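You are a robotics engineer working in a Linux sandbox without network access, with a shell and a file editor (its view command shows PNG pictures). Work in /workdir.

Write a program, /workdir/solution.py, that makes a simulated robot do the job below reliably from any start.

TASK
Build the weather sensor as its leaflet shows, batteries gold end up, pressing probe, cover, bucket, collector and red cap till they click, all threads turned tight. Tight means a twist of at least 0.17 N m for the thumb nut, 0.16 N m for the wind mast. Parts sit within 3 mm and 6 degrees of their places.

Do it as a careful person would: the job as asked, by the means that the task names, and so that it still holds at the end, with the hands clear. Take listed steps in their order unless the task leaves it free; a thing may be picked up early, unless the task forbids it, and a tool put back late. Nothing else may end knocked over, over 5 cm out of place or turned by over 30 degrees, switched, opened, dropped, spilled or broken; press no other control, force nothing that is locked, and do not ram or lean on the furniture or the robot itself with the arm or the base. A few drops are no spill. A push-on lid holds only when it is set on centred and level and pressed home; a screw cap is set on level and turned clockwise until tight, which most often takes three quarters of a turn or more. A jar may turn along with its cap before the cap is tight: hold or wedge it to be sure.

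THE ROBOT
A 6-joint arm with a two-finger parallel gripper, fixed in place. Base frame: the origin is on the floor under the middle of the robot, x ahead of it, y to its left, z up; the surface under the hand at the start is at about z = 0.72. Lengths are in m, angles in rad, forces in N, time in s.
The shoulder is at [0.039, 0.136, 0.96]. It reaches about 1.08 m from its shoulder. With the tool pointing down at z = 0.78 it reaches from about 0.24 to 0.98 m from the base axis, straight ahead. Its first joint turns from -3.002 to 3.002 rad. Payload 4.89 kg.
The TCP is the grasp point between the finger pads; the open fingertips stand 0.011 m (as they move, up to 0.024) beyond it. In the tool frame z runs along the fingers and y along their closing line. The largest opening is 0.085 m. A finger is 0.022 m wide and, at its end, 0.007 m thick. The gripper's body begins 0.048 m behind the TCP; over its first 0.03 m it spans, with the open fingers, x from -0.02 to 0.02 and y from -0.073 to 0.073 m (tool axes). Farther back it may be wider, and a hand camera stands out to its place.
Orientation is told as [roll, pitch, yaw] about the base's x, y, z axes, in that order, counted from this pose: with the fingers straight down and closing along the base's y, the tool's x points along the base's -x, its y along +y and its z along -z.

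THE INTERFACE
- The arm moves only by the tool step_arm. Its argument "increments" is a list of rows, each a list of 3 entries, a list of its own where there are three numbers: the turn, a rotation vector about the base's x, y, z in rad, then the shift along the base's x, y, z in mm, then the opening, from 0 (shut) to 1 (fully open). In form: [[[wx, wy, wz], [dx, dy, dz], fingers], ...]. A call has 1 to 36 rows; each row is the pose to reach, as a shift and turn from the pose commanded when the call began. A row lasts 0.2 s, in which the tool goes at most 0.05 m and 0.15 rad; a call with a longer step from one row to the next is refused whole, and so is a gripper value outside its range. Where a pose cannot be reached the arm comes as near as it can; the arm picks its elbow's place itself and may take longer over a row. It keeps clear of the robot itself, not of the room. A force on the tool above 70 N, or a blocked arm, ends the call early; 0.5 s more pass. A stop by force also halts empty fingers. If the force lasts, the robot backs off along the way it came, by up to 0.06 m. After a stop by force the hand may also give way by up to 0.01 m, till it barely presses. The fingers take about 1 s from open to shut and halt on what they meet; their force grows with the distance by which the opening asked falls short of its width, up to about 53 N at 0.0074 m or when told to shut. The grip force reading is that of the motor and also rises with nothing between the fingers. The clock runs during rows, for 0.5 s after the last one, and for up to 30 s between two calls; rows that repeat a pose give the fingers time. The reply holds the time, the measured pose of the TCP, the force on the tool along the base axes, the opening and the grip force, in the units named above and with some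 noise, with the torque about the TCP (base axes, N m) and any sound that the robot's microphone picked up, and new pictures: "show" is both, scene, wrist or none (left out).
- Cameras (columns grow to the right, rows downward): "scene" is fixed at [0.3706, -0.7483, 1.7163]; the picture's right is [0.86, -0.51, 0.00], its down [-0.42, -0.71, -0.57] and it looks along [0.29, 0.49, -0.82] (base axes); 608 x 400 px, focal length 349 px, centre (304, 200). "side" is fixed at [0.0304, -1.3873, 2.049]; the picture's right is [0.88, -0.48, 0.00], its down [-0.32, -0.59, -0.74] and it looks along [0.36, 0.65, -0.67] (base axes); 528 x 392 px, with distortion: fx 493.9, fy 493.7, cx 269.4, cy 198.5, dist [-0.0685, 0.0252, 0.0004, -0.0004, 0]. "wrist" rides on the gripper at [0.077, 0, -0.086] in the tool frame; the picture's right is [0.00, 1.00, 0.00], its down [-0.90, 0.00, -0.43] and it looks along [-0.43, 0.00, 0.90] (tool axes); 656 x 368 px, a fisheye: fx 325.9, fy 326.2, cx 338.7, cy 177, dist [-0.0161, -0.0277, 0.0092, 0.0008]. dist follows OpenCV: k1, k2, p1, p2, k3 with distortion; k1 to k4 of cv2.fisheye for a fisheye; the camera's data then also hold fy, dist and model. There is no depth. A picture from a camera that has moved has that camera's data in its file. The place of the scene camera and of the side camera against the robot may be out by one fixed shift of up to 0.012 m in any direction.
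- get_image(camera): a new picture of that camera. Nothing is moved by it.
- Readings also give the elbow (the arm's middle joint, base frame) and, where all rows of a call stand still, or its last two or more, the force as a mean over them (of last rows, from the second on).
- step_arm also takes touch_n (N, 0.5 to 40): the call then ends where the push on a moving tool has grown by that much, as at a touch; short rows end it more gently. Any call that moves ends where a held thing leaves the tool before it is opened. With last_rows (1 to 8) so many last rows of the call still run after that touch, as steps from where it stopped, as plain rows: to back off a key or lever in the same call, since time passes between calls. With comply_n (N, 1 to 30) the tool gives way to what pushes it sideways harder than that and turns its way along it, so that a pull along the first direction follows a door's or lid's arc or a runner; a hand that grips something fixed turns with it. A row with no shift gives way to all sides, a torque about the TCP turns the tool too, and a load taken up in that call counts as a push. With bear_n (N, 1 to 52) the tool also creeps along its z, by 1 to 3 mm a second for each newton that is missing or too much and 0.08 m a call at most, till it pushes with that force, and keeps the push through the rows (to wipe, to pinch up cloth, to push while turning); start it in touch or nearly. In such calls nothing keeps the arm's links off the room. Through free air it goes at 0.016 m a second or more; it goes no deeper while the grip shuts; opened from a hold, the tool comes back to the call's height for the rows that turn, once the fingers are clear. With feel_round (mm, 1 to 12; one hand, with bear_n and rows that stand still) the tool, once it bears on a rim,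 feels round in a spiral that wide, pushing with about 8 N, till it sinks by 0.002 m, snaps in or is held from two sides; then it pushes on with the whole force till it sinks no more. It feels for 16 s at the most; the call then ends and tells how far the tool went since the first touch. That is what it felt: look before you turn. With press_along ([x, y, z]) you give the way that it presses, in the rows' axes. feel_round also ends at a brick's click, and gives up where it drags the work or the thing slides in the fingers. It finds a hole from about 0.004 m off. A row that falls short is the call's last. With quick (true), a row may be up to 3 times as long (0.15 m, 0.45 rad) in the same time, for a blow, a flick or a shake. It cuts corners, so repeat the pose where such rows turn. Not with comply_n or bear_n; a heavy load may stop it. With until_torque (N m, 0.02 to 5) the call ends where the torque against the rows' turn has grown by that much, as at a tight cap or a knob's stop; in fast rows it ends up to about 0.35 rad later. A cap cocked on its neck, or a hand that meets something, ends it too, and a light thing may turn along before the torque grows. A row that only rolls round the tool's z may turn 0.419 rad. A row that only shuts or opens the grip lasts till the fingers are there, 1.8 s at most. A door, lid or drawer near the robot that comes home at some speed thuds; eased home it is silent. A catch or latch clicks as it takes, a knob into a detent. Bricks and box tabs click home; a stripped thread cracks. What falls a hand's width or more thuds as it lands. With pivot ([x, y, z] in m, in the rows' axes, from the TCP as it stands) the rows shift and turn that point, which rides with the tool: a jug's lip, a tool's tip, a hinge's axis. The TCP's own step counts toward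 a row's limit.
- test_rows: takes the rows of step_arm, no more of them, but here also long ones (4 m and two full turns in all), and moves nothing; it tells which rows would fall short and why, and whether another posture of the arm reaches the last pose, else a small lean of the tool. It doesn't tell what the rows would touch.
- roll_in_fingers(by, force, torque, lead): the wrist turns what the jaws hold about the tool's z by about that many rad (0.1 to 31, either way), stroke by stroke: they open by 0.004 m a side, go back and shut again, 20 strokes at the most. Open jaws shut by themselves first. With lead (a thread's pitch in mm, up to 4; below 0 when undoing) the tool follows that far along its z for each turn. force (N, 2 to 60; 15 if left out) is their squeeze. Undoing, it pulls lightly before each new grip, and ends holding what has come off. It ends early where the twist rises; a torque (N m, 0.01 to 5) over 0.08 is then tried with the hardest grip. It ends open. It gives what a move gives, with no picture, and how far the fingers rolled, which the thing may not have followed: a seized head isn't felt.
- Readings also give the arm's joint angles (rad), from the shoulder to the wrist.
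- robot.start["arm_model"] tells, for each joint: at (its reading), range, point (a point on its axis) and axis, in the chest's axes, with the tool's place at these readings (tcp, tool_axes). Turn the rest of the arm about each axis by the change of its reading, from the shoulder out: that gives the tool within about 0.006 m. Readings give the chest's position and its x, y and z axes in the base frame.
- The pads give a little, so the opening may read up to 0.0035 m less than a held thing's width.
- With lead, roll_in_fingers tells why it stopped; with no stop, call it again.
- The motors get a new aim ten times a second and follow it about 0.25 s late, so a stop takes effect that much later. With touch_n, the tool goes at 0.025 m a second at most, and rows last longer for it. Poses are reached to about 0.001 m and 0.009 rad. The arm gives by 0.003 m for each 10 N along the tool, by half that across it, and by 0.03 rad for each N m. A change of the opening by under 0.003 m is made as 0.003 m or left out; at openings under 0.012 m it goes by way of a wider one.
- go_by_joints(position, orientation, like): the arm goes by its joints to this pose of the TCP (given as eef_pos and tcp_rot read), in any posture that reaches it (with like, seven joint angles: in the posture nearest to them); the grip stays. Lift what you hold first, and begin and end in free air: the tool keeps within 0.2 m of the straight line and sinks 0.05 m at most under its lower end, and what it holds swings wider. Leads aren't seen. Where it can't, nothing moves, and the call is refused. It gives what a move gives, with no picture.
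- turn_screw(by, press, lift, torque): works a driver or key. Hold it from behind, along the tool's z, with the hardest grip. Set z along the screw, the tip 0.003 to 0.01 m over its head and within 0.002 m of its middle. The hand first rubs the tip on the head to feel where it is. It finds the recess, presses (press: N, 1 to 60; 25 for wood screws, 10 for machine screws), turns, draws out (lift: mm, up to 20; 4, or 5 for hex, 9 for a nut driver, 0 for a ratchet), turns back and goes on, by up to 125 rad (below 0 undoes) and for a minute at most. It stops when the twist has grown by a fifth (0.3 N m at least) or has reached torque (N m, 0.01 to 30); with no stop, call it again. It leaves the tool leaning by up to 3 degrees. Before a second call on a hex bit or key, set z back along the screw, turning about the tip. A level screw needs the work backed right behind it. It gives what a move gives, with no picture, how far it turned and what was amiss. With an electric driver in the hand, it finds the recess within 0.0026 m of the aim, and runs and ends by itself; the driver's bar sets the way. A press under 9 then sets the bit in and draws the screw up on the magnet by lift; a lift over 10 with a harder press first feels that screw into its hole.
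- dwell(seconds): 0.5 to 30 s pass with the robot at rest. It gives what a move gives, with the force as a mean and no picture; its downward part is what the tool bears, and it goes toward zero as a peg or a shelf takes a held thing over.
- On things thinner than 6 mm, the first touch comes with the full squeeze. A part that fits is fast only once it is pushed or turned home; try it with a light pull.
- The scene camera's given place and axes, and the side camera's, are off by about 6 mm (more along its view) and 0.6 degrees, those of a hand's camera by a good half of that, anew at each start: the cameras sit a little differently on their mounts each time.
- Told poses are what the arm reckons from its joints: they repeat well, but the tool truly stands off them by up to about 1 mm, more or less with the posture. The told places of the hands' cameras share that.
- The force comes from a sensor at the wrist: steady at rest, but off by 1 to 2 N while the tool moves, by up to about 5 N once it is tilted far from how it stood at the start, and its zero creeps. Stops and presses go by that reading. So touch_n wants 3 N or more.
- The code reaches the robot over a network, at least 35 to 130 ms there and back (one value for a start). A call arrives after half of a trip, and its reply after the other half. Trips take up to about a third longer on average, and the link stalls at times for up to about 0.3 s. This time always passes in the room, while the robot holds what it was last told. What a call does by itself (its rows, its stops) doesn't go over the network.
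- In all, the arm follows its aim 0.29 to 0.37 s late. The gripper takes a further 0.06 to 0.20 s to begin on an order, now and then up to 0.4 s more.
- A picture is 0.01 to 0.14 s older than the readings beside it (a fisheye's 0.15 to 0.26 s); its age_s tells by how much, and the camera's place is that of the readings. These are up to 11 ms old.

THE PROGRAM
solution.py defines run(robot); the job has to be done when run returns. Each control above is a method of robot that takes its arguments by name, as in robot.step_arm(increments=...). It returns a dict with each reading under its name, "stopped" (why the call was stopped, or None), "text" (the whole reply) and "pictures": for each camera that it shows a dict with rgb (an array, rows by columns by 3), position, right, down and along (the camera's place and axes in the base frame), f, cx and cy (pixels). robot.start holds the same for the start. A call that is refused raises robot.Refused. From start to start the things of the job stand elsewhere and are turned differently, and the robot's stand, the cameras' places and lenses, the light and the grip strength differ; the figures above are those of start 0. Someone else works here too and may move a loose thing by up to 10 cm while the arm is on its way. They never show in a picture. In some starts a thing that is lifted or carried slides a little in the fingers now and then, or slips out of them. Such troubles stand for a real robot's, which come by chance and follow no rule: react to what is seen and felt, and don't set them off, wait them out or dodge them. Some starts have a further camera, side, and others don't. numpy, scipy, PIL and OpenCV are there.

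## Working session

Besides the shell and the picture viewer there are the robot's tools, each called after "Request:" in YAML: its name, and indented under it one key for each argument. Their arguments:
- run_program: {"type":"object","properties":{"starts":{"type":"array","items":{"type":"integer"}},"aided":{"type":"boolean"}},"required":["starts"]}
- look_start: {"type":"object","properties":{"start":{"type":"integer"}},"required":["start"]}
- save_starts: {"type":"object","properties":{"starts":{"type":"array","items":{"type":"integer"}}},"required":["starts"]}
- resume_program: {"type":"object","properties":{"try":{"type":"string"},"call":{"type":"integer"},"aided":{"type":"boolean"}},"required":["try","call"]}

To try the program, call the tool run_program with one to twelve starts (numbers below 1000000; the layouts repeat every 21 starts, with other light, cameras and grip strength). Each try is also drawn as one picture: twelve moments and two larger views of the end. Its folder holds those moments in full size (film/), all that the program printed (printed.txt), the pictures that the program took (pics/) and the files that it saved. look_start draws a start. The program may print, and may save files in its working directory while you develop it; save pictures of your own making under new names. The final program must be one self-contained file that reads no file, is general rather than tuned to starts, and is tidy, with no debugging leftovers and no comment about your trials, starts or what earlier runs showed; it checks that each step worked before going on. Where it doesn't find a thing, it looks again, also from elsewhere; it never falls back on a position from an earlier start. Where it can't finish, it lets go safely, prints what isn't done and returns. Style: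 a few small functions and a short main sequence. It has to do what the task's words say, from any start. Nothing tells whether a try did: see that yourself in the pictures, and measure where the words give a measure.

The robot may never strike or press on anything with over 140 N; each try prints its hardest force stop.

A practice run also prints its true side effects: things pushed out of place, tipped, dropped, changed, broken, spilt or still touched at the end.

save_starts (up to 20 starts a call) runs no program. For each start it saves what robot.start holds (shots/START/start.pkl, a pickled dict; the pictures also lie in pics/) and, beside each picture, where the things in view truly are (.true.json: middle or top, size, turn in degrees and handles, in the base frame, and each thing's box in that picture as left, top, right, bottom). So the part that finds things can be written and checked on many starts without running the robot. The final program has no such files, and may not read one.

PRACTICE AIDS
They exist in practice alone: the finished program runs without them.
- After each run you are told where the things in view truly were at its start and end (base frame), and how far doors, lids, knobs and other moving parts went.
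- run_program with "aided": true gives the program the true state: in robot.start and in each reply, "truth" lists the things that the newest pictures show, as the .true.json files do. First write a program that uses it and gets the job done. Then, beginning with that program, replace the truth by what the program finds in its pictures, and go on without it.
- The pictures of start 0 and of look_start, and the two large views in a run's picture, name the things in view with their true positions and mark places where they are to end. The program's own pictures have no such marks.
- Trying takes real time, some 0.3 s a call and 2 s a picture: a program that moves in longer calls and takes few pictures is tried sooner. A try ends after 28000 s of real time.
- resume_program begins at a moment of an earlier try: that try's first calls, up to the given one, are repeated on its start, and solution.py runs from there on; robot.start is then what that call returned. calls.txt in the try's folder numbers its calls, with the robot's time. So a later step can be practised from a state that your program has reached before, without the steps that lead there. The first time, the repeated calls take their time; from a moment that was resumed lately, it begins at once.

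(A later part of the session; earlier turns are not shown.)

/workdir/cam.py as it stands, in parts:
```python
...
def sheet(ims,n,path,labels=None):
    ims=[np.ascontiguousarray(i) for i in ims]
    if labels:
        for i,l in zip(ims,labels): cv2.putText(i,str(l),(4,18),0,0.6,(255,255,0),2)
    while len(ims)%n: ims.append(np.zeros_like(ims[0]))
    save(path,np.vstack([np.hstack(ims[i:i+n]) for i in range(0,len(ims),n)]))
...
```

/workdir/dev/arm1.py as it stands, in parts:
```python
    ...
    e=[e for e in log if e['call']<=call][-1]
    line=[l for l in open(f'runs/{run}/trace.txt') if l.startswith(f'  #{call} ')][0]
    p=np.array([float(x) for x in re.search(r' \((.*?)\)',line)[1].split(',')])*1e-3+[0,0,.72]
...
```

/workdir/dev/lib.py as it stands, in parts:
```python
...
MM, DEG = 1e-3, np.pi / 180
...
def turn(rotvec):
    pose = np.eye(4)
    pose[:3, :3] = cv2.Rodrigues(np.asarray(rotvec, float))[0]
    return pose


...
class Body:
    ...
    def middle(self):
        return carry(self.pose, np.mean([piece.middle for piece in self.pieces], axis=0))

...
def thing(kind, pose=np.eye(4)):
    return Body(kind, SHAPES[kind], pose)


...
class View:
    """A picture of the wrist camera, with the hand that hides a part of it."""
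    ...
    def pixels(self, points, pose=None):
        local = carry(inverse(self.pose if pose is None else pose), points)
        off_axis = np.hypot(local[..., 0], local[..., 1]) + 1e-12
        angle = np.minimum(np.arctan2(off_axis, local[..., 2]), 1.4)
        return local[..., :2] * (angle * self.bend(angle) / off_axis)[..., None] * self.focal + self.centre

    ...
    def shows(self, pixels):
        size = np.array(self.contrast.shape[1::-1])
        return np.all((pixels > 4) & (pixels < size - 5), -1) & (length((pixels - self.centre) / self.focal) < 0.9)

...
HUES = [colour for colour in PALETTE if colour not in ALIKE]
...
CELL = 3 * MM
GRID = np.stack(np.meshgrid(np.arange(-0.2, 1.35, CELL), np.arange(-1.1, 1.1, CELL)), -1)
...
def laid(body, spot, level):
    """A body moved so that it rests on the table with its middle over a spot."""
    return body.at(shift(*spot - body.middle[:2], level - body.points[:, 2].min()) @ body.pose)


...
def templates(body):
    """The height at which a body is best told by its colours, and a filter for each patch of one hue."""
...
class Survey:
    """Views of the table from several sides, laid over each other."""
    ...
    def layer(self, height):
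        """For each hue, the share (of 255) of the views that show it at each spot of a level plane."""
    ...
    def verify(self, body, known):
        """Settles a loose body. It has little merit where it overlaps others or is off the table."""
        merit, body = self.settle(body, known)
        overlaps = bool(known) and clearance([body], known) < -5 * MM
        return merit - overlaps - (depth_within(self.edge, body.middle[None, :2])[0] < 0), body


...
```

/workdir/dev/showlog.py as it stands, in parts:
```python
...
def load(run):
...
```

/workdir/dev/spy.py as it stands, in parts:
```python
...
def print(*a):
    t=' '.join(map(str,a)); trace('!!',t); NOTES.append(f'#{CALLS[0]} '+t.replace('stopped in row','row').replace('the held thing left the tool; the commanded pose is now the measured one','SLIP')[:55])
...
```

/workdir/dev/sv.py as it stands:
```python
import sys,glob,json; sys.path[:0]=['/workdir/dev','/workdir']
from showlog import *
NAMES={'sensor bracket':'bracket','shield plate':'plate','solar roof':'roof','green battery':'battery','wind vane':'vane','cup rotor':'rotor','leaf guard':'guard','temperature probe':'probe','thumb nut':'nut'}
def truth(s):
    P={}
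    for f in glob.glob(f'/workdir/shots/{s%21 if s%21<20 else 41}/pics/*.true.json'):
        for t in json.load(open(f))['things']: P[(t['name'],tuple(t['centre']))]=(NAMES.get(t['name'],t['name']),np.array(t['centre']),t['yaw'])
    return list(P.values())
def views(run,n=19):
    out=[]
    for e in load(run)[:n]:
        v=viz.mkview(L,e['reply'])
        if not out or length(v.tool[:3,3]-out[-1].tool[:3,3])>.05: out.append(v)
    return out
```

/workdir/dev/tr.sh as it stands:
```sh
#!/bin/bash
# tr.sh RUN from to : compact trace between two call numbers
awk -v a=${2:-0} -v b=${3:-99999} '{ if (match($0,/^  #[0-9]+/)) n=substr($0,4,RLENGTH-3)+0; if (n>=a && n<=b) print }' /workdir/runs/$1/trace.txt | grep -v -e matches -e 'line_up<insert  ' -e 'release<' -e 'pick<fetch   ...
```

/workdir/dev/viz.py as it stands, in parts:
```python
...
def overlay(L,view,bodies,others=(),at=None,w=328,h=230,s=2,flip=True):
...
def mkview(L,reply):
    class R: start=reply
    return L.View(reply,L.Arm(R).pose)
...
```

```bash
cd /workdir; CUT=200 dev/tr.sh 019_start12 612 766 | grep -v 'tour \|hardest\|draw_out\|line_up' | head -90; python dev/showlog.py 019_start12 179 180 181 182 185 ; 
```

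```text
!! cover: the cover does not go on
  set_down cover (340.4,-580.0,0.7) [125.4, 0.0, 0.0]
  low_route (36, [152, 152, 119, 83, 64, 64, 64, 80, 112, 120, 104, 81, 80, 120, 101, 67, 64, 64])
  fit measure_held cover q=0.23 moved [-0.0, -0.1, -0.0, 0.0, -0.0, 0.1] pic 185
  fit measure_held cover q=0.81 moved [1.1, -0.2, 7.0, 0.1, 1.8, -0.5] pic 185
  #616 set_down<let_go  t=1600 (340.7,-580.0,63.1) F=[0.5, 0.5, 0.1] w=73.7 g=46
  #617 set_down<let_go {'touch_n': 3} t=1602 (340.5,-579.6,54.9) F=[1.2, 0.4, 0.8] w=73.7 g=46 TOUCH
  #620 let_go<complete  t=1606 (342.3,-578.1,155.2) F=[0.7, -0.1, 0.1] w=85.0 g=0
== 12 cover at call 653 real 1966s cpu 216s rss 425
 pick cover r=0.644 up=1 lean=0 open=85 hold=73.4
  fit approach cover q=0.71 moved [0.3, 0.0, 0.0, 0.0, 0.0, -0.1] pic 202
  #658 seize<pick {'touch_n': 6} t=1703 (339.7,-580.4,47.8) F=[1.2, 0.2, 0.6] w=85.0 g=0
  fit seize cover q=0.68 moved [0.0, 0.3, -0.0, 0.0, 0.0, 0.1] pic 203
  low_route (36, [64, 64, 66, 101, 120, 79, 83, 104, 120, 110, 80, 64, 64, 64, 82, 118, 152, 152])
  fit measure_held cover q=0.17 moved [0.1, -0.0, 0.0, -0.0, 0.0, 0.0] pic 204
  fit measure_held cover q=0.34 moved [-0.6, -0.3, 2.2, -0.0, -0.4, 0.8] pic 204
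  fit insert bracket q=0.57 moved [0.3, -0.0, 0.0, 0.0, 0.0, -0.2] pic 204
  #668 slide_home {'touch_n': 5} t=1723 (771.1,-297.2,98.7) F=[0.4, 0.0, 1.6] w=73.7 g=46 TOUCH
  #669 slide_home {'bear_n': 8, 'feel_round': 3} t=1730 (770.1,-296.1,98.8) F=[1.0, -0.4, 1.5] w=73.7 g=46 went: [-0.0011, 0.001, 0.0002] it sank and bears again, or is held from two sides
   foot False [-0.7, 0.6, 11.1, -0.4, -0.8, 0.2]
  low_route (1, [158])
  fit measure_held cover q=0.18 moved [-0.1, -0.0, -0.0, 0.0, -0.1, 0.1] pic 205
  fit measure_held cover q=0.33 moved [-0.6, -0.2, 2.1, -0.0, -0.3, 1.9] pic 205
  fit insert bracket q=0.56 moved [0.1, -0.2, 0.0, 0.0, 0.0, 0.3] pic 205
  #680 slide_home {'touch_n': 5} t=1745 (771.7,-296.6,98.8) F=[0.0, 0.2, 0.6] w=73.7 g=46 TOUCH
  #681 slide_home {'bear_n': 8, 'feel_round': 3} t=1751 (769.9,-297.0,99.0) F=[2.2, 0.1, 1.3] w=73.7 g=46 went: [-0.0019, 0.0, 0.0002] it sank and bears again, or is held from two sides
   foot False [-0.8, 0.3, 11.4, 0.3, -0.9, -0.4]
  low_route (1, [158])
  fit measure_held cover q=0.16 moved [0.0, -0.0, -0.0, 0.0, -0.0, 0.0] pic 206
  fit measure_held cover q=0.33 moved [-0.4, -0.2, 1.8, 0.0, 0.0, 1.8] pic 206
  fit insert bracket q=0.62 moved [0.3, 0.1, 0.0, 0.0, 0.0, -0.1] pic 206
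  #692 slide_home {'touch_n': 5} t=1766 (771.6,-296.5,98.9) F=[0.6, 0.3, 0.7] w=73.7 g=46 TOUCH
  #693 slide_home {'bear_n': 8, 'feel_round': 3} t=1772 (770.2,-297.5,98.9) F=[2.1, 0.6, 1.5] w=73.7 g=46 went: [-0.0014, -0.0005, 0.0002] it sank and bears again, or is held from two sides
   foot False [-1.0, -0.2, 11.3, 0.5, -0.6, -0.0]
  low_route (1, [158])
  fit measure_held cover q=0.16 moved [0.0, -0.0, -0.0, 0.0, -0.0, 0.0] pic 207
  fit measure_held cover q=0.32 moved [-0.4, -0.2, 2.0, 0.1, 0.0, 1.0] pic 207
  fit insert bracket q=0.61 moved [-0.0, -0.2, 0.0, 0.0, 0.0, 0.0] pic 207
  #698 slide_home {'touch_n': 5} t=1781 (771.6,-296.9,99.0) F=[0.2, 0.8, 1.5] w=73.7 g=46 TOUCH
  #699 slide_home {'bear_n': 8, 'feel_round': 3} t=1788 (769.7,-296.8,98.9) F=[2.7, 0.0, 1.3] w=73.7 g=45 went: [-0.002, 0.0001, 0.0003] it sank and bears again, or is held from two sides
   foot False [-1.1, 0.5, 11.3, 0.3, -1.1, -0.2]
!! cover: the cover does not go on
  set_down cover (339.9,-580.4,0.7) [125.1, 0.0, 0.0]
  low_route (36, [152, 152, 118, 82, 64, 64, 64, 81, 111, 120, 104, 83, 79, 120, 101, 67, 64, 64])
  fit measure_held cover q=0.14 moved [-0.0, 0.0, 0.0, 0.0, 0.0, 0.0] pic 208
  fit measure_held cover q=0.74 moved [0.7, -0.2, 10.1, -0.1, 1.6, 0.0] pic 208
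  #704 set_down<let_go  t=1801 (340.7,-579.6,66.1) F=[0.4, 0.6, 0.3] w=73.7 g=46
  #705 set_down<let_go {'touch_n': 3} t=1803 (340.2,-580.4,58.0) F=[0.0, -0.4, 1.4] w=73.7 g=45 TOUCH
  #708 let_go<complete  t=1806 (342.1,-578.9,157.7) F=[0.6, 0.7, 0.6] w=85.0 g=0
== 12 cover at call 743 real 2185s cpu 254s rss 425
 pick cover r=0.644 up=1 lean=0 open=85 hold=73.4
  fit approach cover q=0.74 moved [0.3, 0.1, 0.0, 0.0, 0.0, 0.0] pic 226
  #748 seize<pick {'touch_n': 6} t=1905 (339.1,-580.0,47.9) F=[0.6, 0.1, 0.7] w=85.0 g=0
  fit seize cover q=0.69 moved [0.2, -0.5, 0.0, -0.0, -0.0, 0.1] pic 227
  low_route (37, [64, 64, 64, 90, 120, 105, 64, 100, 104, 120, 103, 69, 64, 64, 64, 105, 141, 152, 158])
  fit measure_held cover q=0.59 moved [0.0, 0.0, 0.0, -0.0, 0.1, -0.0] pic 228
  fit measure_held cover q=0.78 moved [-0.3, -0.3, 0.6, -0.0, 0.7, -0.1] pic 228
  fit insert bracket q=0.62 moved [0.6, 0.1, 0.0, 0.0, 0.0, 0.1] pic 228
  #762 slide_home {'touch_n': 5} t=1930 (771.2,-297.6,89.6) F=[0.5, 0.4, 1.2] w=73.7 g=45 TOUCH
   foot True [-0.1, -0.3, 0.8, -0.1, 0.2, 0.4]
  #763 press<fasten {'bear_n': 25} t=1932 (771.0,-296.9,88.4) F=[-9.2, 9.3, 27.4] w=73.7 g=46 heard: snap
  fit confirm cover q=0.68 moved [-0.3, -1.1, 0.3, -1.1, -0.2, -0.1] pic 229
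== 13 bucket at call 766 real 2236s cpu 255s rss 425
  verify bucket 1.14 [ 494. -290.  732.] [-0.9   0.44  0.  ] pic 233
  verify bucket 1.13 [ 494. -290.  732.] [-0.9   0.44  0.  ] pic 233
  verify bucket 0.09 [ 512. -299.  732.] [ 0.9  -0.43  0.  ] pic 233
  verify bucket 0.07 [ 512. -299.  732.] [ 0.9  -0.43  0.  ] pic 233
  fit <genexpr> bucket q=0.55 moved [-0.1, -0.1, 0.0, 0.0, 0.0, -0.1] pic 233
  fit <genexpr> bucket q=0.63 moved [0.0, -0.2, -0.4, -0.5, -0.9, -0.0] pic 233
 pick bucket r=0.522 up=0 lean=40 open=72 hold=52
  fit approach bucket q=0.73 moved [0.0, -0.1, 0.0, 0.0, 0.0, -0.1] pic 234
```

View /workdir/v/a.png

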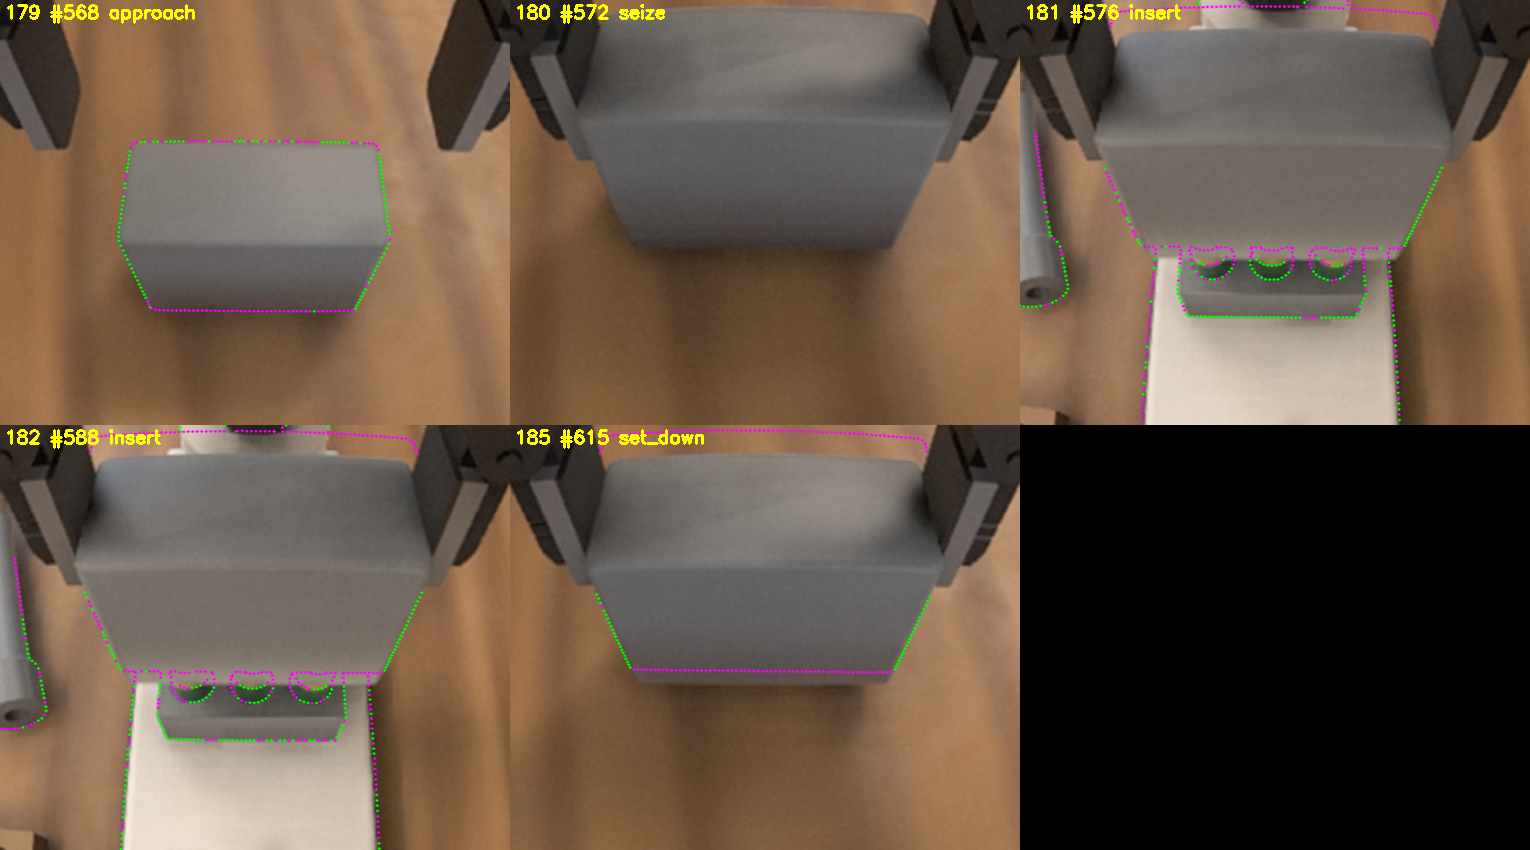

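```bash
cd /workdir; cat > dev/z2.py <<'E'
"""zoom on a place in the pictures a..b of a run"""
import sys; sys.path[:0]=['/workdir','/workdir/dev']
from showlog import *
log=load(sys.argv[1]); a,b=map(int,sys.argv[2].split(':')); at=np.array(list(map(float,sys.argv[3].split(','))))
ims=[];lab=[]
for i in range(a,b):
    e=log[i]; View.mount=e['mount']; v=viz.mkview(L,e['reply'])
    if v.shows(v.pixels(at)):
        ims.append(viz.overlay(L,v,[],at=at,w=120,h=100,s=3)); lab.append(str(i))
K.sheet(ims[:12],4,'/workdir/v/a.png',lab[:12])
E
python dev/z2.py 019_start15 122:142 0.760,-0.537,0.727
```

```text
(no output)
```

View /workdir/v/a.png

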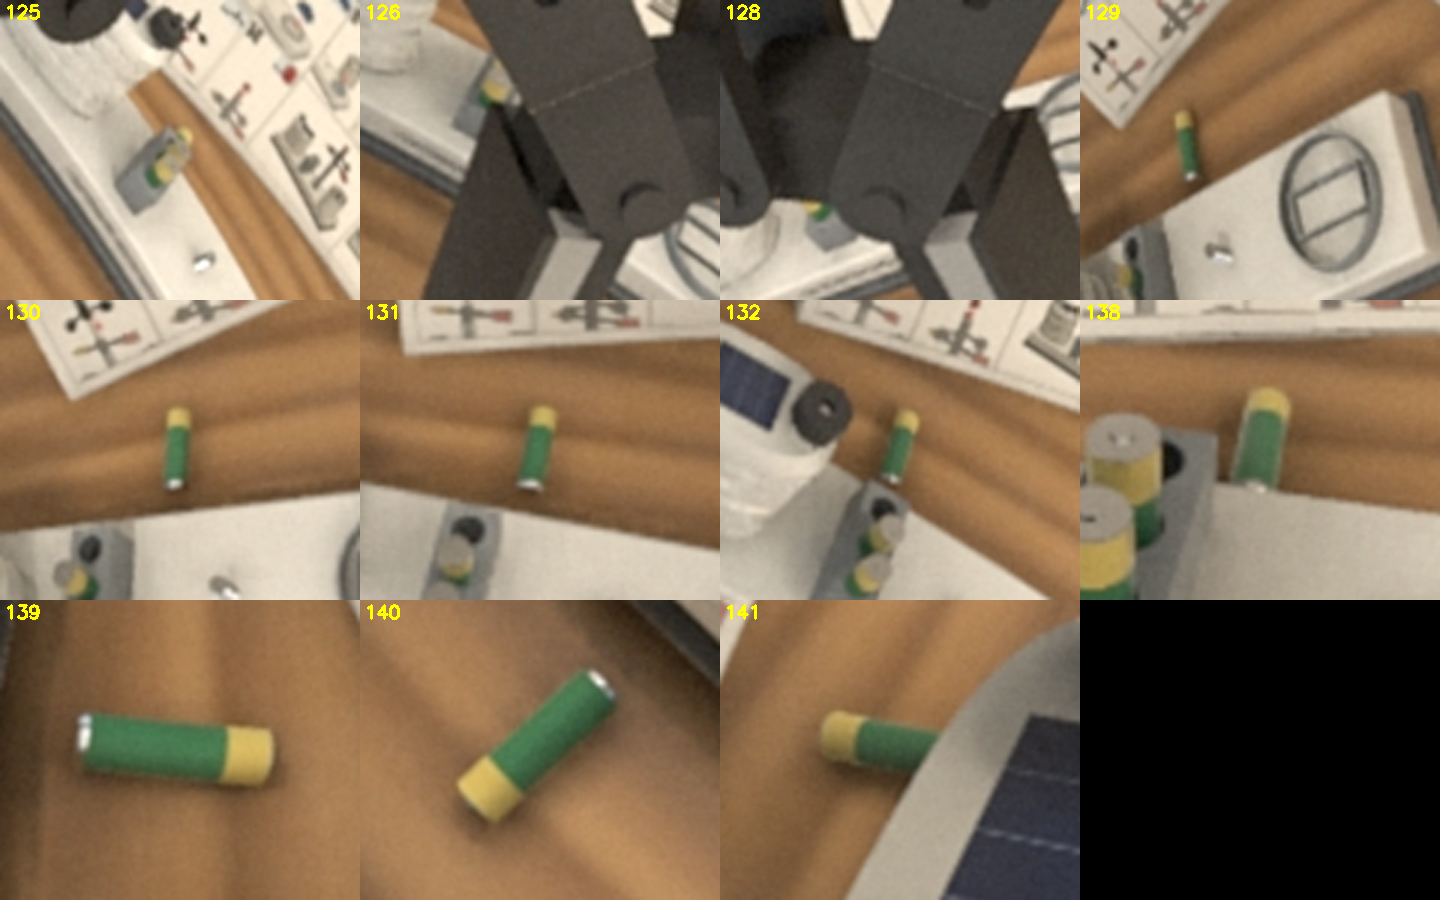

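```bash
cd /workdir; cat > dev/d4.py <<'E'
import sys; sys.path[:0]=['/workdir','/workdir/dev']
from showlog import *
log=load('019_start15'); View.mount=log[122]['mount']
views=[viz.mkview(L,e['reply']) for e in log[122:138]]
print([e['tag'] for e in log[120:140]])
s=Survey(views,.72)
at=np.array([0.760,-0.537,0.727])
for i,(v,sh) in enumerate(zip(views,s.shares)):
    for name,p in (('green',at+[-.004,.003,.004]),('yellow',at+[.013,-.012,.004])):
        px=np.int32(v.pixels(p)+.5)
        if v.shows(px): print(122+i,name,v.picture['rgb'][px[1],px[0]],{h:int(x) for h,x in zip(HUES+['all'],sh[px[1],px[0]]) if x>25})
known=[thing(k,p) for k,p in log[138]['things'] if k!='stand']
for yaw in range(0,360,15):
    b=laid(thing('battery',turn(yaw*DEG*Z)@turn(90*DEG*Y)),at[:2],.72)
    m,b=s.verify(b,known); 
    if m>0: print(yaw,round(m,2),b.middle.round(3))
h,f=templates(laid(thing('battery',turn(-45*DEG*Z)@turn(90*DEG*Y)),np.zeros(2),.72)); print(h,[(HUES[a],k.shape) for a,k in f])
c=np.int32((at[:2]-GRID[0,0])/CELL)
for hue in('green','yellow'): print(hue);print(s.layer(h)[HUES.index(hue)][c[1]-9:c[1]+10,c[0]-9:c[0]+10])
E
python dev/d4.py
```

```text
['look<approach', 'look<seize', 'look<tour', 'look<tour', 'look<tour', 'look<tour', 'look<tour', 'look<tour', 'look<tour', 'look<tour', 'look<tour', 'look<tour', 'look<tour', 'look<tour', 'look<tour', 'look<tour', 'look<tour', 'look<tour', 'look<tour', 'look<tour']
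125 green [141 126  92] {'wood': 68, 'white': 41, 'grey': 41, 'mixed': 232, 'all': 255}
125 yellow [203 177 106] {'wood': 101, 'mixed': 202, 'all': 255}
126 green [60 56 48] {}
126 yellow [60 55 47] {}
128 green [50 48 45] {}
128 yellow [49 46 43] {}
129 green [51 80 48] {}
129 yellow [171 145  78] {}
130 green [ 62 106  66] {'green': 250, 'all': 255}
130 yellow [201 170  91] {'wood': 124, 'mixed': 163, 'all': 255}
131 green [53 96 58] {'green': 252, 'all': 255}
131 yellow [181 152  76] {'wood': 140, 'mixed': 137, 'all': 255}
132 green [52 85 52] {'green': 251, 'all': 255}
132 yellow [164 137  70] {'wood': 150, 'mixed': 134, 'all': 255}
120 0.27 [ 0.754 -0.529  0.727]
135 0.19 [ 0.754 -0.533  0.727]
150 0.09 [ 0.753 -0.534  0.727]
285 0.8 [ 0.765 -0.545  0.727]
300 0.84 [ 0.765 -0.545  0.727]
315 0.85 [ 0.765 -0.545  0.727]
330 0.85 [ 0.765 -0.545  0.727]
345 0.01 [ 0.761 -0.538  0.727]
0.7271 [('green', (29, 29)), ('yellow', (29, 29))]
green
[[  0   0   0   0   0   0   0   0   0   0   0   0   0   0   0   0   0   0
    0]
 [  0   0   0   0   0   0   0   0   0   0   0   0   0   0   0   0   0   0
    0]
 [  0   0   0   0   0   0   0   0   0   0   0   0   0   0   0   0   0   0
    0]
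 [  0   0   0   0   0   0   0   0   0   0   0   0   0   0   0   0   0   0
    0]
 [  0   0   0   0   0   0   0   0   0   0   0   0   0   0   0   0   0   0
    0]
 [  0   0   0   0   0   0   0   0   0   0  12  18   3   0   0   0   0   0
    0]
 [  0   0   0   0   0   0   0   0   1  36 145 148  60   1   0   0   0   0
    0]
 [  0   0   0   0   0   0   0   0  26 184 225 224 169  15   0   0   0   0
    0]
 [  0   0   0   0   0   0   1  21 174 224 226 223 173  22   0   0   0   0
    0]
 [  0   0   0   0   0   0  15 160 225 226 222 191  49   5   0   0   0   0
    0]
 [  0   0   0   0   0   9 173 223 225 224 193  61   5   0   0   0   0   0
    0]
 [  0   0   0   0   9 138 222 226 225 207  53   4   0   0   0   0   0   0
    0]
 [  0   0   0   5 106 218 226 226 214 100   4   0   0   0   0   0   0   0
    0]
 [  0   0   1  18 115 203 226 220 117   6   0   0   0   0   0   0   0   0
    0]
 [  0   0   1   0   2 120 213 149  12   0   0   0   0   0   0   0   0   0
    0]
 [  0   0   1   0   0   5  61  17   0   0   0   0   0   0   0   0   0   0
    0]
 [  0   0   0   2   2   3   5   1   0   0   0   0   0   0   0   0   0   0
    0]
 [  2   0   0   0   2   3   1   0   0   0   0   0   0   0   0   0   0   0
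    2]
 [  9   1   0   0   1   2   0   0   0   0   0   0   0   0   0   0   0   0
    7]]
yellow
[[0 0 0 0 0 0 0 0 0 0 0 0 0 0 0 0 0 0 0]
 [0 0 0 0 0 0 0 0 0 0 0 0 0 0 0 0 0 0 0]
 [0 0 0 0 0 0 0 0 0 0 0 0 0 0 0 0 0 0 0]
 [0 0 0 0 0 0 0 0 0 0 0 0 1 3 1 0 0 0 0]
 [0 0 0 0 0 0 0 0 0 0 0 1 4 7 4 1 0 0 0]
 [0 0 0 0 0 0 0 0 0 0 1 2 4 6 5 1 0 0 0]
 [0 0 0 0 0 0 0 0 0 0 1 2 4 3 1 0 0 0 0]
 [0 0 0 0 0 0 0 0 0 0 0 0 0 1 0 0 0 0 0]
 [0 0 0 0 0 0 0 0 0 0 0 0 0 0 0 0 0 0 0]
 [0 0 0 0 0 0 0 0 0 0 0 0 0 0 0 0 0 0 0]
 [0 0 0 0 0 0 0 0 0 0 0 0 0 0 0 0 0 0 0]
 [0 0 0 0 0 0 0 0 0 0 0 0 0 0 0 0 0 0 0]
 [0 0 0 0 0 0 0 0 0 0 0 0 0 0 0 0 0 0 0]
 [0 0 0 0 0 0 0 0 0 0 0 0 0 0 0 0 0 0 0]
 [0 0 0 0 0 0 0 0 0 0 0 0 0 0 0 0 0 0 0]
 [0 0 0 0 0 0 0 0 0 0 0 0 0 0 0 0 0 0 0]
 [0 0 0 0 0 0 0 0 0 0 0 0 0 0 0 0 0 0 0]
 [0 0 0 0 0 0 0 0 0 0 0 0 0 0 0 0 0 0 0]
 [0 0 0 0 0 0 0 0 0 0 0 0 0 0 0 0 0 0 0]]
```

```bash
cd /workdir; for f in runs/01[5-9]*/trace.txt; do n=$(grep -c '^ pick' $f); echo -n "$(basename $(dirname $f)):$n "; done; echo; grep -B3 '^  #.*left the tool' runs/01[5-9]*/trace.txt | grep -v -e 'fit ' -e '^--' -e 'truth' | sed 's/runs\///; s/\/trace.txt//; s/F=.*w=/w=/' | cut -c1-170
```

```text
015_start0:6 015_start2:2 015_start4:6 015_start7:5 016_start0:27 016_start2:10 016_start4:16 016_start7:6 017_start1:13 017_start2:8 017_start4:10 017_start7:9 018_start0:24 018_start12:7 018_start14:0 018_start19:28 018_start2:22 019_start1:32 019_start10:29 019_start12:35 019_start13:24 019_start14:24 019_start15:16 019_start16:25 019_start17:27 019_start3:29 019_start7:26 
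015_start7-  #310 pick<fetch {'touch_n': 6} t=761 (180.3,-640.0,43.1) w=35.6 g=0
015_start7-  #311 pick<fetch  t=763 (180.3,-640.0,43.3) w=15.5 g=56
015_start7-  #312 pick<fetch  t=764 (180.3,-639.9,83.4) w=15.5 g=55
015_start7:  #313 travel<insert  t=766 (382.0,-624.9,145.1) w=0.0 g=45 heard: thud stopped in row 8: the held thing left the tool
016_start0-  #395 press_with_fingertips<mount  t=1062 (755.0,-335.9,159.7) w=75.1 g=0
016_start0-  #396 press_with_fingertips<mount {'touch_n': 5} t=1065 (755.0,-335.5,141.0) w=75.1 g=0 stopped in row 7: TOUCH
016_start0-  #397 press<press_with_fingertips {'bear_n': 25} t=1068 (752.5,-338.8,135.5) w=78.0 g=13 heard: snap
016_start0:  #398 press_with_fingertips<mount  t=1069 (756.8,-332.6,169.3) w=73.1 g=0 stopped in row 3: the held thing left the tool
016_start2-  #164 pick<fetch  t=337 (732.7,229.9,21.9) w=55.9 g=53
016_start2-  #166 pick<fetch  t=339 (732.9,229.7,62.1) w=55.9 g=54
016_start2:  #167 travel<insert  t=341 (705.1,29.5,172.2) w=12.0 g=2 stopped in row 8: the held thing left the tool
016_start7-  #96 pick<fetch  t=208 (728.3,-93.9,21.3) w=56.1 g=53
016_start7-  #98 pick<fetch  t=211 (728.5,-93.9,61.2) w=56.1 g=53
016_start7:  #99 travel<insert  t=212 (775.7,-184.2,189.8) w=28.7 g=1 heard: thud stopped in row 5: the held thing left the tool
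016_start7-!! plate: the bracket is not where it was
016_start7:  #301 travel<set_down  t=720 (662.0,-405.2,265.2) w=17.5 g=1 heard: thud stopped in row 7: the held thing left the tool
017_start1-  #169 line_up<insert  t=364 (771.6,-297.2,168.6) w=56.0 g=41
017_start1-  #170 line_up<insert  t=365 (770.3,-297.7,168.3) w=56.0 g=42
017_start1-  #171 line_up<insert  t=366 (770.6,-297.5,168.3) w=56.0 g=41
017_start1:  #172 slide_home<insert {'touch_n': 5} t=368 (770.1,-297.2,143.7) w=44.5 g=1 stopped in row 8: the held thing left the tool
017_start7-  #488 slide_home<insert {'touch_n': 5} t=1120 (838.3,-232.2,121.6) w=53.1 g=54 stopped in row 2: TOUCH
017_start7-  #489 slide_home<insert {'bear_n': 8, 'feel_round': 3} t=1126 (836.7,-233.1,125.1) w=49.5 g=45 the tool went since the first touch: [-0.0017, -0.0008, 0.0037]
017_start7-   foot False [0.4, 0.0, 49.9, 0.5, 0.1, -0.3]
017_start7:  #490 insert<mount  t=1127 (836.2,-232.8,142.9) w=11.2 g=2 stopped in row 3: the held thing left the tool
018_start0-  #766 press_with_fingertips<fasten  t=2316 (755.1,-336.8,158.5) w=75.1 g=0
018_start0-  #767 press_with_fingertips<fasten {'touch_n': 5} t=2319 (755.3,-336.8,141.2) w=75.1 g=0 stopped in row 7: TOUCH
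018_start0-  #768 press<press_with_fingertips {'bear_n': 25} t=2322 (755.6,-336.6,138.4) w=75.7 g=12 heard: snap
018_start0:  #769 press_with_fingertips<fasten  t=2323 (754.3,-337.0,164.6) w=74.5 g=0 stopped in row 3: the held thing left the tool
019_start1-  #151 pick<fetch  t=338 (648.4,-172.2,42.5) w=56.0 g=42
019_start1-  low_route (11, [37, 57, 103, 141, 179, 183])
019_start1:  #152 travel<insert  t=340 (715.2,-241.8,134.7) w=14.0 g=1 stopped in row 7: the held thing left the tool
019_start1-  #587 press_with_fingertips<fasten {'touch_n': 5} t=1522 (579.1,-487.5,141.1) w=74.7 g=0 stopped in row 7: TOUCH
019_start1-  #588 press<press_with_fingertips {'bear_n': 25} t=1525 (579.4,-488.0,137.1) w=81.3 g=11
019_start1-  #589 press<press_with_fingertips {'bear_n': 40} t=1528 (579.5,-488.5,131.3) w=80.3 g=17 heard: snap
019_start1:  #590 press_with_fingertips<fasten  t=1529 (579.0,-487.0,160.7) w=74.4 g=0 stopped in row 3: the held thing left the tool
019_start1-  #644 seize<pick {'touch_n': 6} t=1634 (662.0,-208.1,26.6) w=41.6 g=0
019_start1-  #645 seize<pick  t=1636 (661.9,-208.2,26.6) w=21.6 g=42
019_start1:  #647 pick<relocate  t=1638 (648.8,-212.3,48.6) w=0.0 g=33 stopped in row 2: the held thing left the tool
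019_start10-  #554 press_with_fingertips<fasten  t=1519 (694.0,110.4,160.0) w=75.2 g=0
019_start10-  #555 press_with_fingertips<fasten {'touch_n': 5} t=1521 (694.7,110.5,141.0) w=75.2 g=0 stopped in row 7: TOUCH
019_start10-  #556 press<press_with_fingertips {'bear_n': 25} t=1524 (694.8,111.0,136.4) w=80.3 g=18 heard: snap
019_start10:  #557 press_with_fingertips<fasten  t=1526 (693.6,110.1,168.6) w=73.9 g=0 stopped in row 3: the held thing left the tool
019_start12-  #178 pick<fetch  t=393 (956.4,128.3,43.5) w=56.2 g=45
019_start12-  low_route (20, [38, 37, 39, 45, 37, 64, 109, 144, 181, 181])
019_start12:  #179 travel<insert  t=396 (843.4,-110.0,121.0) w=19.9 g=2 stopped in row 14: the held thing left the tool
019_start12-  #869 seize<pick {'touch_n': 6} t=2145 (761.7,-70.4,27.2) w=31.6 g=0
019_start12-  #870 seize<pick  t=2146 (761.8,-70.2,27.3) w=11.7 g=47
019_start12:  #872 pick<relocate  t=2149 (768.0,-57.4,44.2) w=0.0 g=32 stopped in row 2: the held thing left the tool
019_start13-  #416 press_with_fingertips<fasten  t=1201 (705.4,-185.6,159.8) w=74.9 g=0
019_start13-  #417 press_with_fingertips<fasten {'touch_n': 5} t=1203 (705.6,-185.5,140.6) w=74.9 g=0 stopped in row 7: TOUCH
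019_start13-  #418 press<press_with_fingertips {'bear_n': 25} t=1206 (704.6,-188.5,135.3) w=78.5 g=9 heard: snap
019_start13:  #419 press_with_fingertips<fasten  t=1207 (706.4,-182.5,159.9) w=74.5 g=0 stopped in row 3: the held thing left the tool
019_start15-  #376 pick<fetch  t=1120 (466.8,-480.4,79.5) w=13.4 g=51
019_start15-  low_route (27, [74, 73, 73, 81, 103, 129, 94, 73, 73, 73, 73, 95, 139, 143])
019_start15:  #378 travel<insert  t=1127 (726.6,-488.1,144.6) w=0.0 g=37 stopped in row 1: the held thing left the tool
019_start16-  #493 press_with_fingertips<fasten {'touch_n': 5} t=1266 (579.7,-488.7,140.7) w=74.9 g=0 hardest press of base, trunk or arm so far: 75 N stops so far: 1 sto
019_start16-  #494 press<press_with_fingertips {'bear_n': 25} t=1268 (579.7,-489.6,140.2) w=74.9 g=13 hardest press of base, trunk or arm so far: 75 N stops so far: 1
019_start16-  #495 press<press_with_fingertips {'bear_n': 40} t=1271 (579.8,-488.8,137.0) w=78.8 g=24 heard: snap hardest press of base, trunk or arm so far: 75 N stops s
019_start16:  #496 press_with_fingertips<fasten  t=1272 (579.4,-487.7,157.4) w=73.1 g=0 hardest press of base, trunk or arm so far: 75 N stops so far: 1 stopped in row 3:
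019_start17-  #467 press_with_fingertips<fasten {'touch_n': 5} t=1275 (579.1,-557.3,140.9) w=74.9 g=0 stopped in row 7: TOUCH
019_start17-  #468 press<press_with_fingertips {'bear_n': 25} t=1277 (579.8,-558.4,140.3) w=74.9 g=11
019_start17-  #469 press<press_with_fingertips {'bear_n': 40} t=1279 (579.3,-557.8,137.1) w=78.7 g=22 heard: snap
019_start17:  #470 press_with_fingertips<fasten  t=1281 (580.2,-558.1,159.7) w=73.7 g=0 stopped in row 3: the held thing left the tool
019_start3-  #538 press_with_fingertips<fasten  t=1411 (708.6,157.5,159.7) w=75.2 g=0
019_start3-  #539 press_with_fingertips<fasten {'touch_n': 5} t=1413 (708.9,157.5,141.0) w=75.2 g=0 stopped in row 7: TOUCH
019_start3-  #540 press<press_with_fingertips {'bear_n': 25} t=1416 (709.0,158.1,139.1) w=74.4 g=11 heard: snap
019_start3:  #541 press_with_fingertips<fasten  t=1417 (708.2,157.3,167.0) w=75.6 g=1 stopped in row 3: the held thing left the tool
019_start7-  #470 press_with_fingertips<fasten {'touch_n': 5} t=1241 (646.7,-424.5,140.7) w=74.9 g=0 stopped in row 7: TOUCH
019_start7-  #471 press<press_with_fingertips {'bear_n': 25} t=1244 (646.9,-425.2,139.0) w=75.2 g=11
019_start7-  #472 press<press_with_fingertips {'bear_n': 40} t=1246 (647.1,-424.5,136.0) w=77.9 g=22 heard: snap
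019_start7:  #473 press_with_fingertips<fasten  t=1247 (646.1,-424.5,159.2) w=73.6 g=0 stopped in row 3: the held thing left the tool
```

```bash
cd /workdir; for s in 1 3 7 10 12 13 14 15 16 17; do echo -n "$s: "; grep 'fit measure_held' runs/019_start$s/trace.txt | awk 'NR%2==1{k=$4} NR%2==0{gsub(/[][,]/,""); if (substr($4,3)+0>substr(k,3)+0.12 && ($6*$6+$8*$8>2.2)) printf "%s(%s,%s;%s) ",$3,$6,$8,$10}'; echo; done
```

```text
1: probe(-1.9,2.0;-1.0) plate(2.0,1.8;-0.3) cover(-0.9,3.0;-2.1) bucket(-1.1,1.9;-0.3) bucket(0.1,2.1;0.8) 
3: bucket(-1.7,2.1;-1.5) 
7: probe(-2.4,2.5;-1.1) bucket(-1.1,2.6;-2.5) guard(-0.2,3.4;1.5) 
10: probe(-2.3,2.5;0.1) bucket(-1.0,2.1;0.2) 
12: plate(-2.7,0.8;0.2) plate(-3.0,-0.1;-0.5) nut(1.3,-1.6;-0.9) cover(-0.2,1.5;-0.4) cover(1.1,7.0;1.8) cover(-0.6,2.2;-0.4) cover(-0.6,2.1;-0.3) cover(-0.4,1.8;0.0) cover(-0.4,2.0;0.0) cover(0.7,10.1;1.6) bucket(-1.0,1.6;-0.5) cap(0.8,-1.6;1.1) 
13: 
14: probe(-1.5,1.8;-1.2) bucket(-1.5,1.5;-1.8) 
15: roof(4.6,1.3;2.8) 
16: bucket(-1.0,2.1;0.1) vane(1.4,-1.8;0.4) 
17: probe(1.8,-1.2;-1.2) bucket(-0.8,1.4;0.1) mast(-0.4,1.5;-0.2) cap(0.8,-1.6;0.8) 
```

```bash
cd /workdir; cat dev/p1.py; ls v/world*; cat dev/d1.py | head -30
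```

```text
"""offline planner study on detected worlds"""
import sys,time; sys.path.insert(0,'/workdir/dev')
from sv import *
class R: start=pickle.load(open('/workdir/shots/0/start.pkl','rb'))
def at(cell,tool,w):
    cell.arm.reading={**cell.arm.reading,'joint angles':np.insert(joints_for(tool),2,0),'opening':w}; cell.arm.aim=tool
def carried(cell,part,g,goal):
    cell.replace(part); cell.held=part.at(inverse(g.tool)@part.pose); at(cell,backed(g.tool,.022),g.hold.width*MM); t=time.time()
    r=low_route(cell,goal@inverse(cell.held.pose)); cell.held=None; STAT.append((time.time()-t,len(r) if r else 0)); return '' if r else '^'
def study(cell,steps):
  out=[]
  for step in steps:
    seated=thing(step.kind,step.seat(cell)); ways=mounting_ways(cell,seated); parts=[b for b in cell.loose if b.kind==step.kind]
    if not parts: out.append(f'{step.kind}:MISSING'); continue
    part=min(parts,key=lambda body:(not any(mounting_grasps(cell,body,cell.others(body),ways)),length(body.middle-seated.middle)))
    r=length(part.middle[:2]-SHOULDER[:2]); n=''
    for _ in range(5):
        g=next(mounting_grasps(cell,part,cell.others(part),ways),None)
        if g: n+=carried(cell,part,g[0],raised(seated.pose@g[1],(step.mouth-step.place[2]+20)*MM)); break
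        if plan:=regrasp_plan(cell,part,partial(is_handy,cell,cell.others(part),ways)):
            n+=f"[{angle_between(plan[1].pose[:3,2],Z)/DEG:.0f}/{np.arccos(min(1,-plan[0].tool[2,2]))/DEG:.0f}]"+carried(cell,part,plan[0],raised(plan[1].pose,.018)); part=plan[1]
            if .1<part.pose[2,2]<.99: part=laid(part.at(plumb(part.pose[:3,2])@part.pose),part.middle[:2],cell.level)
            cell.loose.append(part)
        elif plan:=drag_plan(cell,part,cell.others(part)): n+=f'D{length(plan[1][:3,3])*1e3:.0f}'; new=part.at(plan[1]@part.pose); cell.replace(part,new); part=new
        elif plan:=clearing_plan(cell,part): n+='C'+plan[0].kind+carried(cell,plan[0],plan[1],raised(plan[2].pose,.018)); cell.loose.append(plan[2])
        else: n+='FAIL'; break
    if n and n!='[0/40]': out.append(f'{step.kind[:5]}@{r:.2f}:{n}')
    cell.replace(part); cell.built.append(seated)
  return out
def world(s):
    W=pickle.load(open(f'/workdir/v/world{s}.pkl','rb')); cell=Cell(R); cell.edge=W['edge']; T=[thing(*t) for t in W['things']]
    cell.built=[t for t in T if t.kind=='bracket']; cell.loose=[t for t in T if t.kind!='bracket']; return cell
STAT=[]
if __name__=='__main__':
  for s in sys.argv[1:]:
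    t0=time.time(); cell=world(s.rstrip('uf'))
    if s[-1] in 'uf':
        cell.loose=[laid(b.at(b.pose@turn(np.r_[RESTS[b.kind][-1 if s[-1]=='u' else 0],0]*DEG)),b.middle[:2],cell.level) if b.kind in RESTS and b.upright else b for b in cell.loose]
    out=study(cell,STEPS); print(s,f'{time.time()-t0:.0f}s',np.max(STAT,0).round(1),' '.join(out),flush=True)
v/world0.pkl
v/world1.pkl
v/world10.pkl
v/world11.pkl
v/world12.pkl
v/world19.pkl
v/world2.pkl
v/world3.pkl
v/world4.pkl
v/world5.pkl
v/world6.pkl
v/world7.pkl
v/world8.pkl
v/world9.pkl
"""offline detection on the first overview of runs"""
import sys,time; sys.path.insert(0,'/workdir/dev')
from sv import *
for run in sys.argv[1:]:
    s=int(run.split('start')[1]); t0=time.time(); log=load(run)
    c=list(pickle.load(open(f'/workdir/runs/{run}/log.pkl','rb'))['check'].values())[0]
    V=[viz.mkview(L,e['reply']) for e in log[:18] if e['reply']['eef_pos'][2]>1.08]
    class R: start=log[0]['reply']
    cell=Cell(R); View.mount=c['mount'] if abs(c['mount'][:3,3]).max()>.02 else View.mount@c['mount']; vars(cell).update(c['rest']); cell.built=[thing(*c['built'][0])]
    del log; S=Survey(V,cell.level); cell.edge=S.edge; seen=[]; _v=Survey.verify
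    def verify(self,b,k):
        r=_v(self,b,k)
        if b.kind in('plate','roof'): seen.append(r)
        return r
    Survey.verify=verify; take_stock(cell,S,['leaflet','block',*[s.kind for s in STEPS]]); Survey.verify=_v
    T=truth(s); line=[]
    for b in cell.loose:
        err=min([length(c[:2]-(b.middle if b.kind=='probe' else b.pose[:3,3])[:2])*1e3 for kk,c,y in T if kk==b.kind],default=0)
        if b.kind in('plate','roof'):
            best={}
            for q,o in seen:
                if length(o.middle-b.middle)<.02: k=o.kind[0]+'+-'[int(o.pose[2,2]<0)]; best[k]=max(best.get(k,-9),q)
            line.append(' '.join(f'{k}{q*100:.0f}' for k,q in sorted(best.items(),key=lambda x:-x[1])[:2]))
        if err>15: line.append(f'{b.kind} ERR{err:.0f}')
    print(s,len(V),len(cell.loose),f'{time.time()-t0:.0f}s {__import__("resource").getrusage(0).ru_maxrss>>10}MB',' | '.join(line),flush=True)
    pickle.dump(dict(things=[(b.kind,b.pose) for b in cell.built+cell.loose],edge=cell.edge),open(f'/workdir/v/world{s}.pkl','wb'))
    lay=S.layer(.732)/255; im=np.einsum('kyx,kc->yxc',lay,np.float32([PALETTE[h] for h in HUES])).clip(0,255).astype(np.uint8).copy(); im=cv2.resize(im,None,fx=2,fy=2)
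    px=lambda P:np.int32(((P[:,:2]-GRID[0,0])/CELL+.25)*2)
    cv2.polylines(im,[px(cell.edge)],1,(255,255,0))
    for b in cell.built+cell.loose:
```

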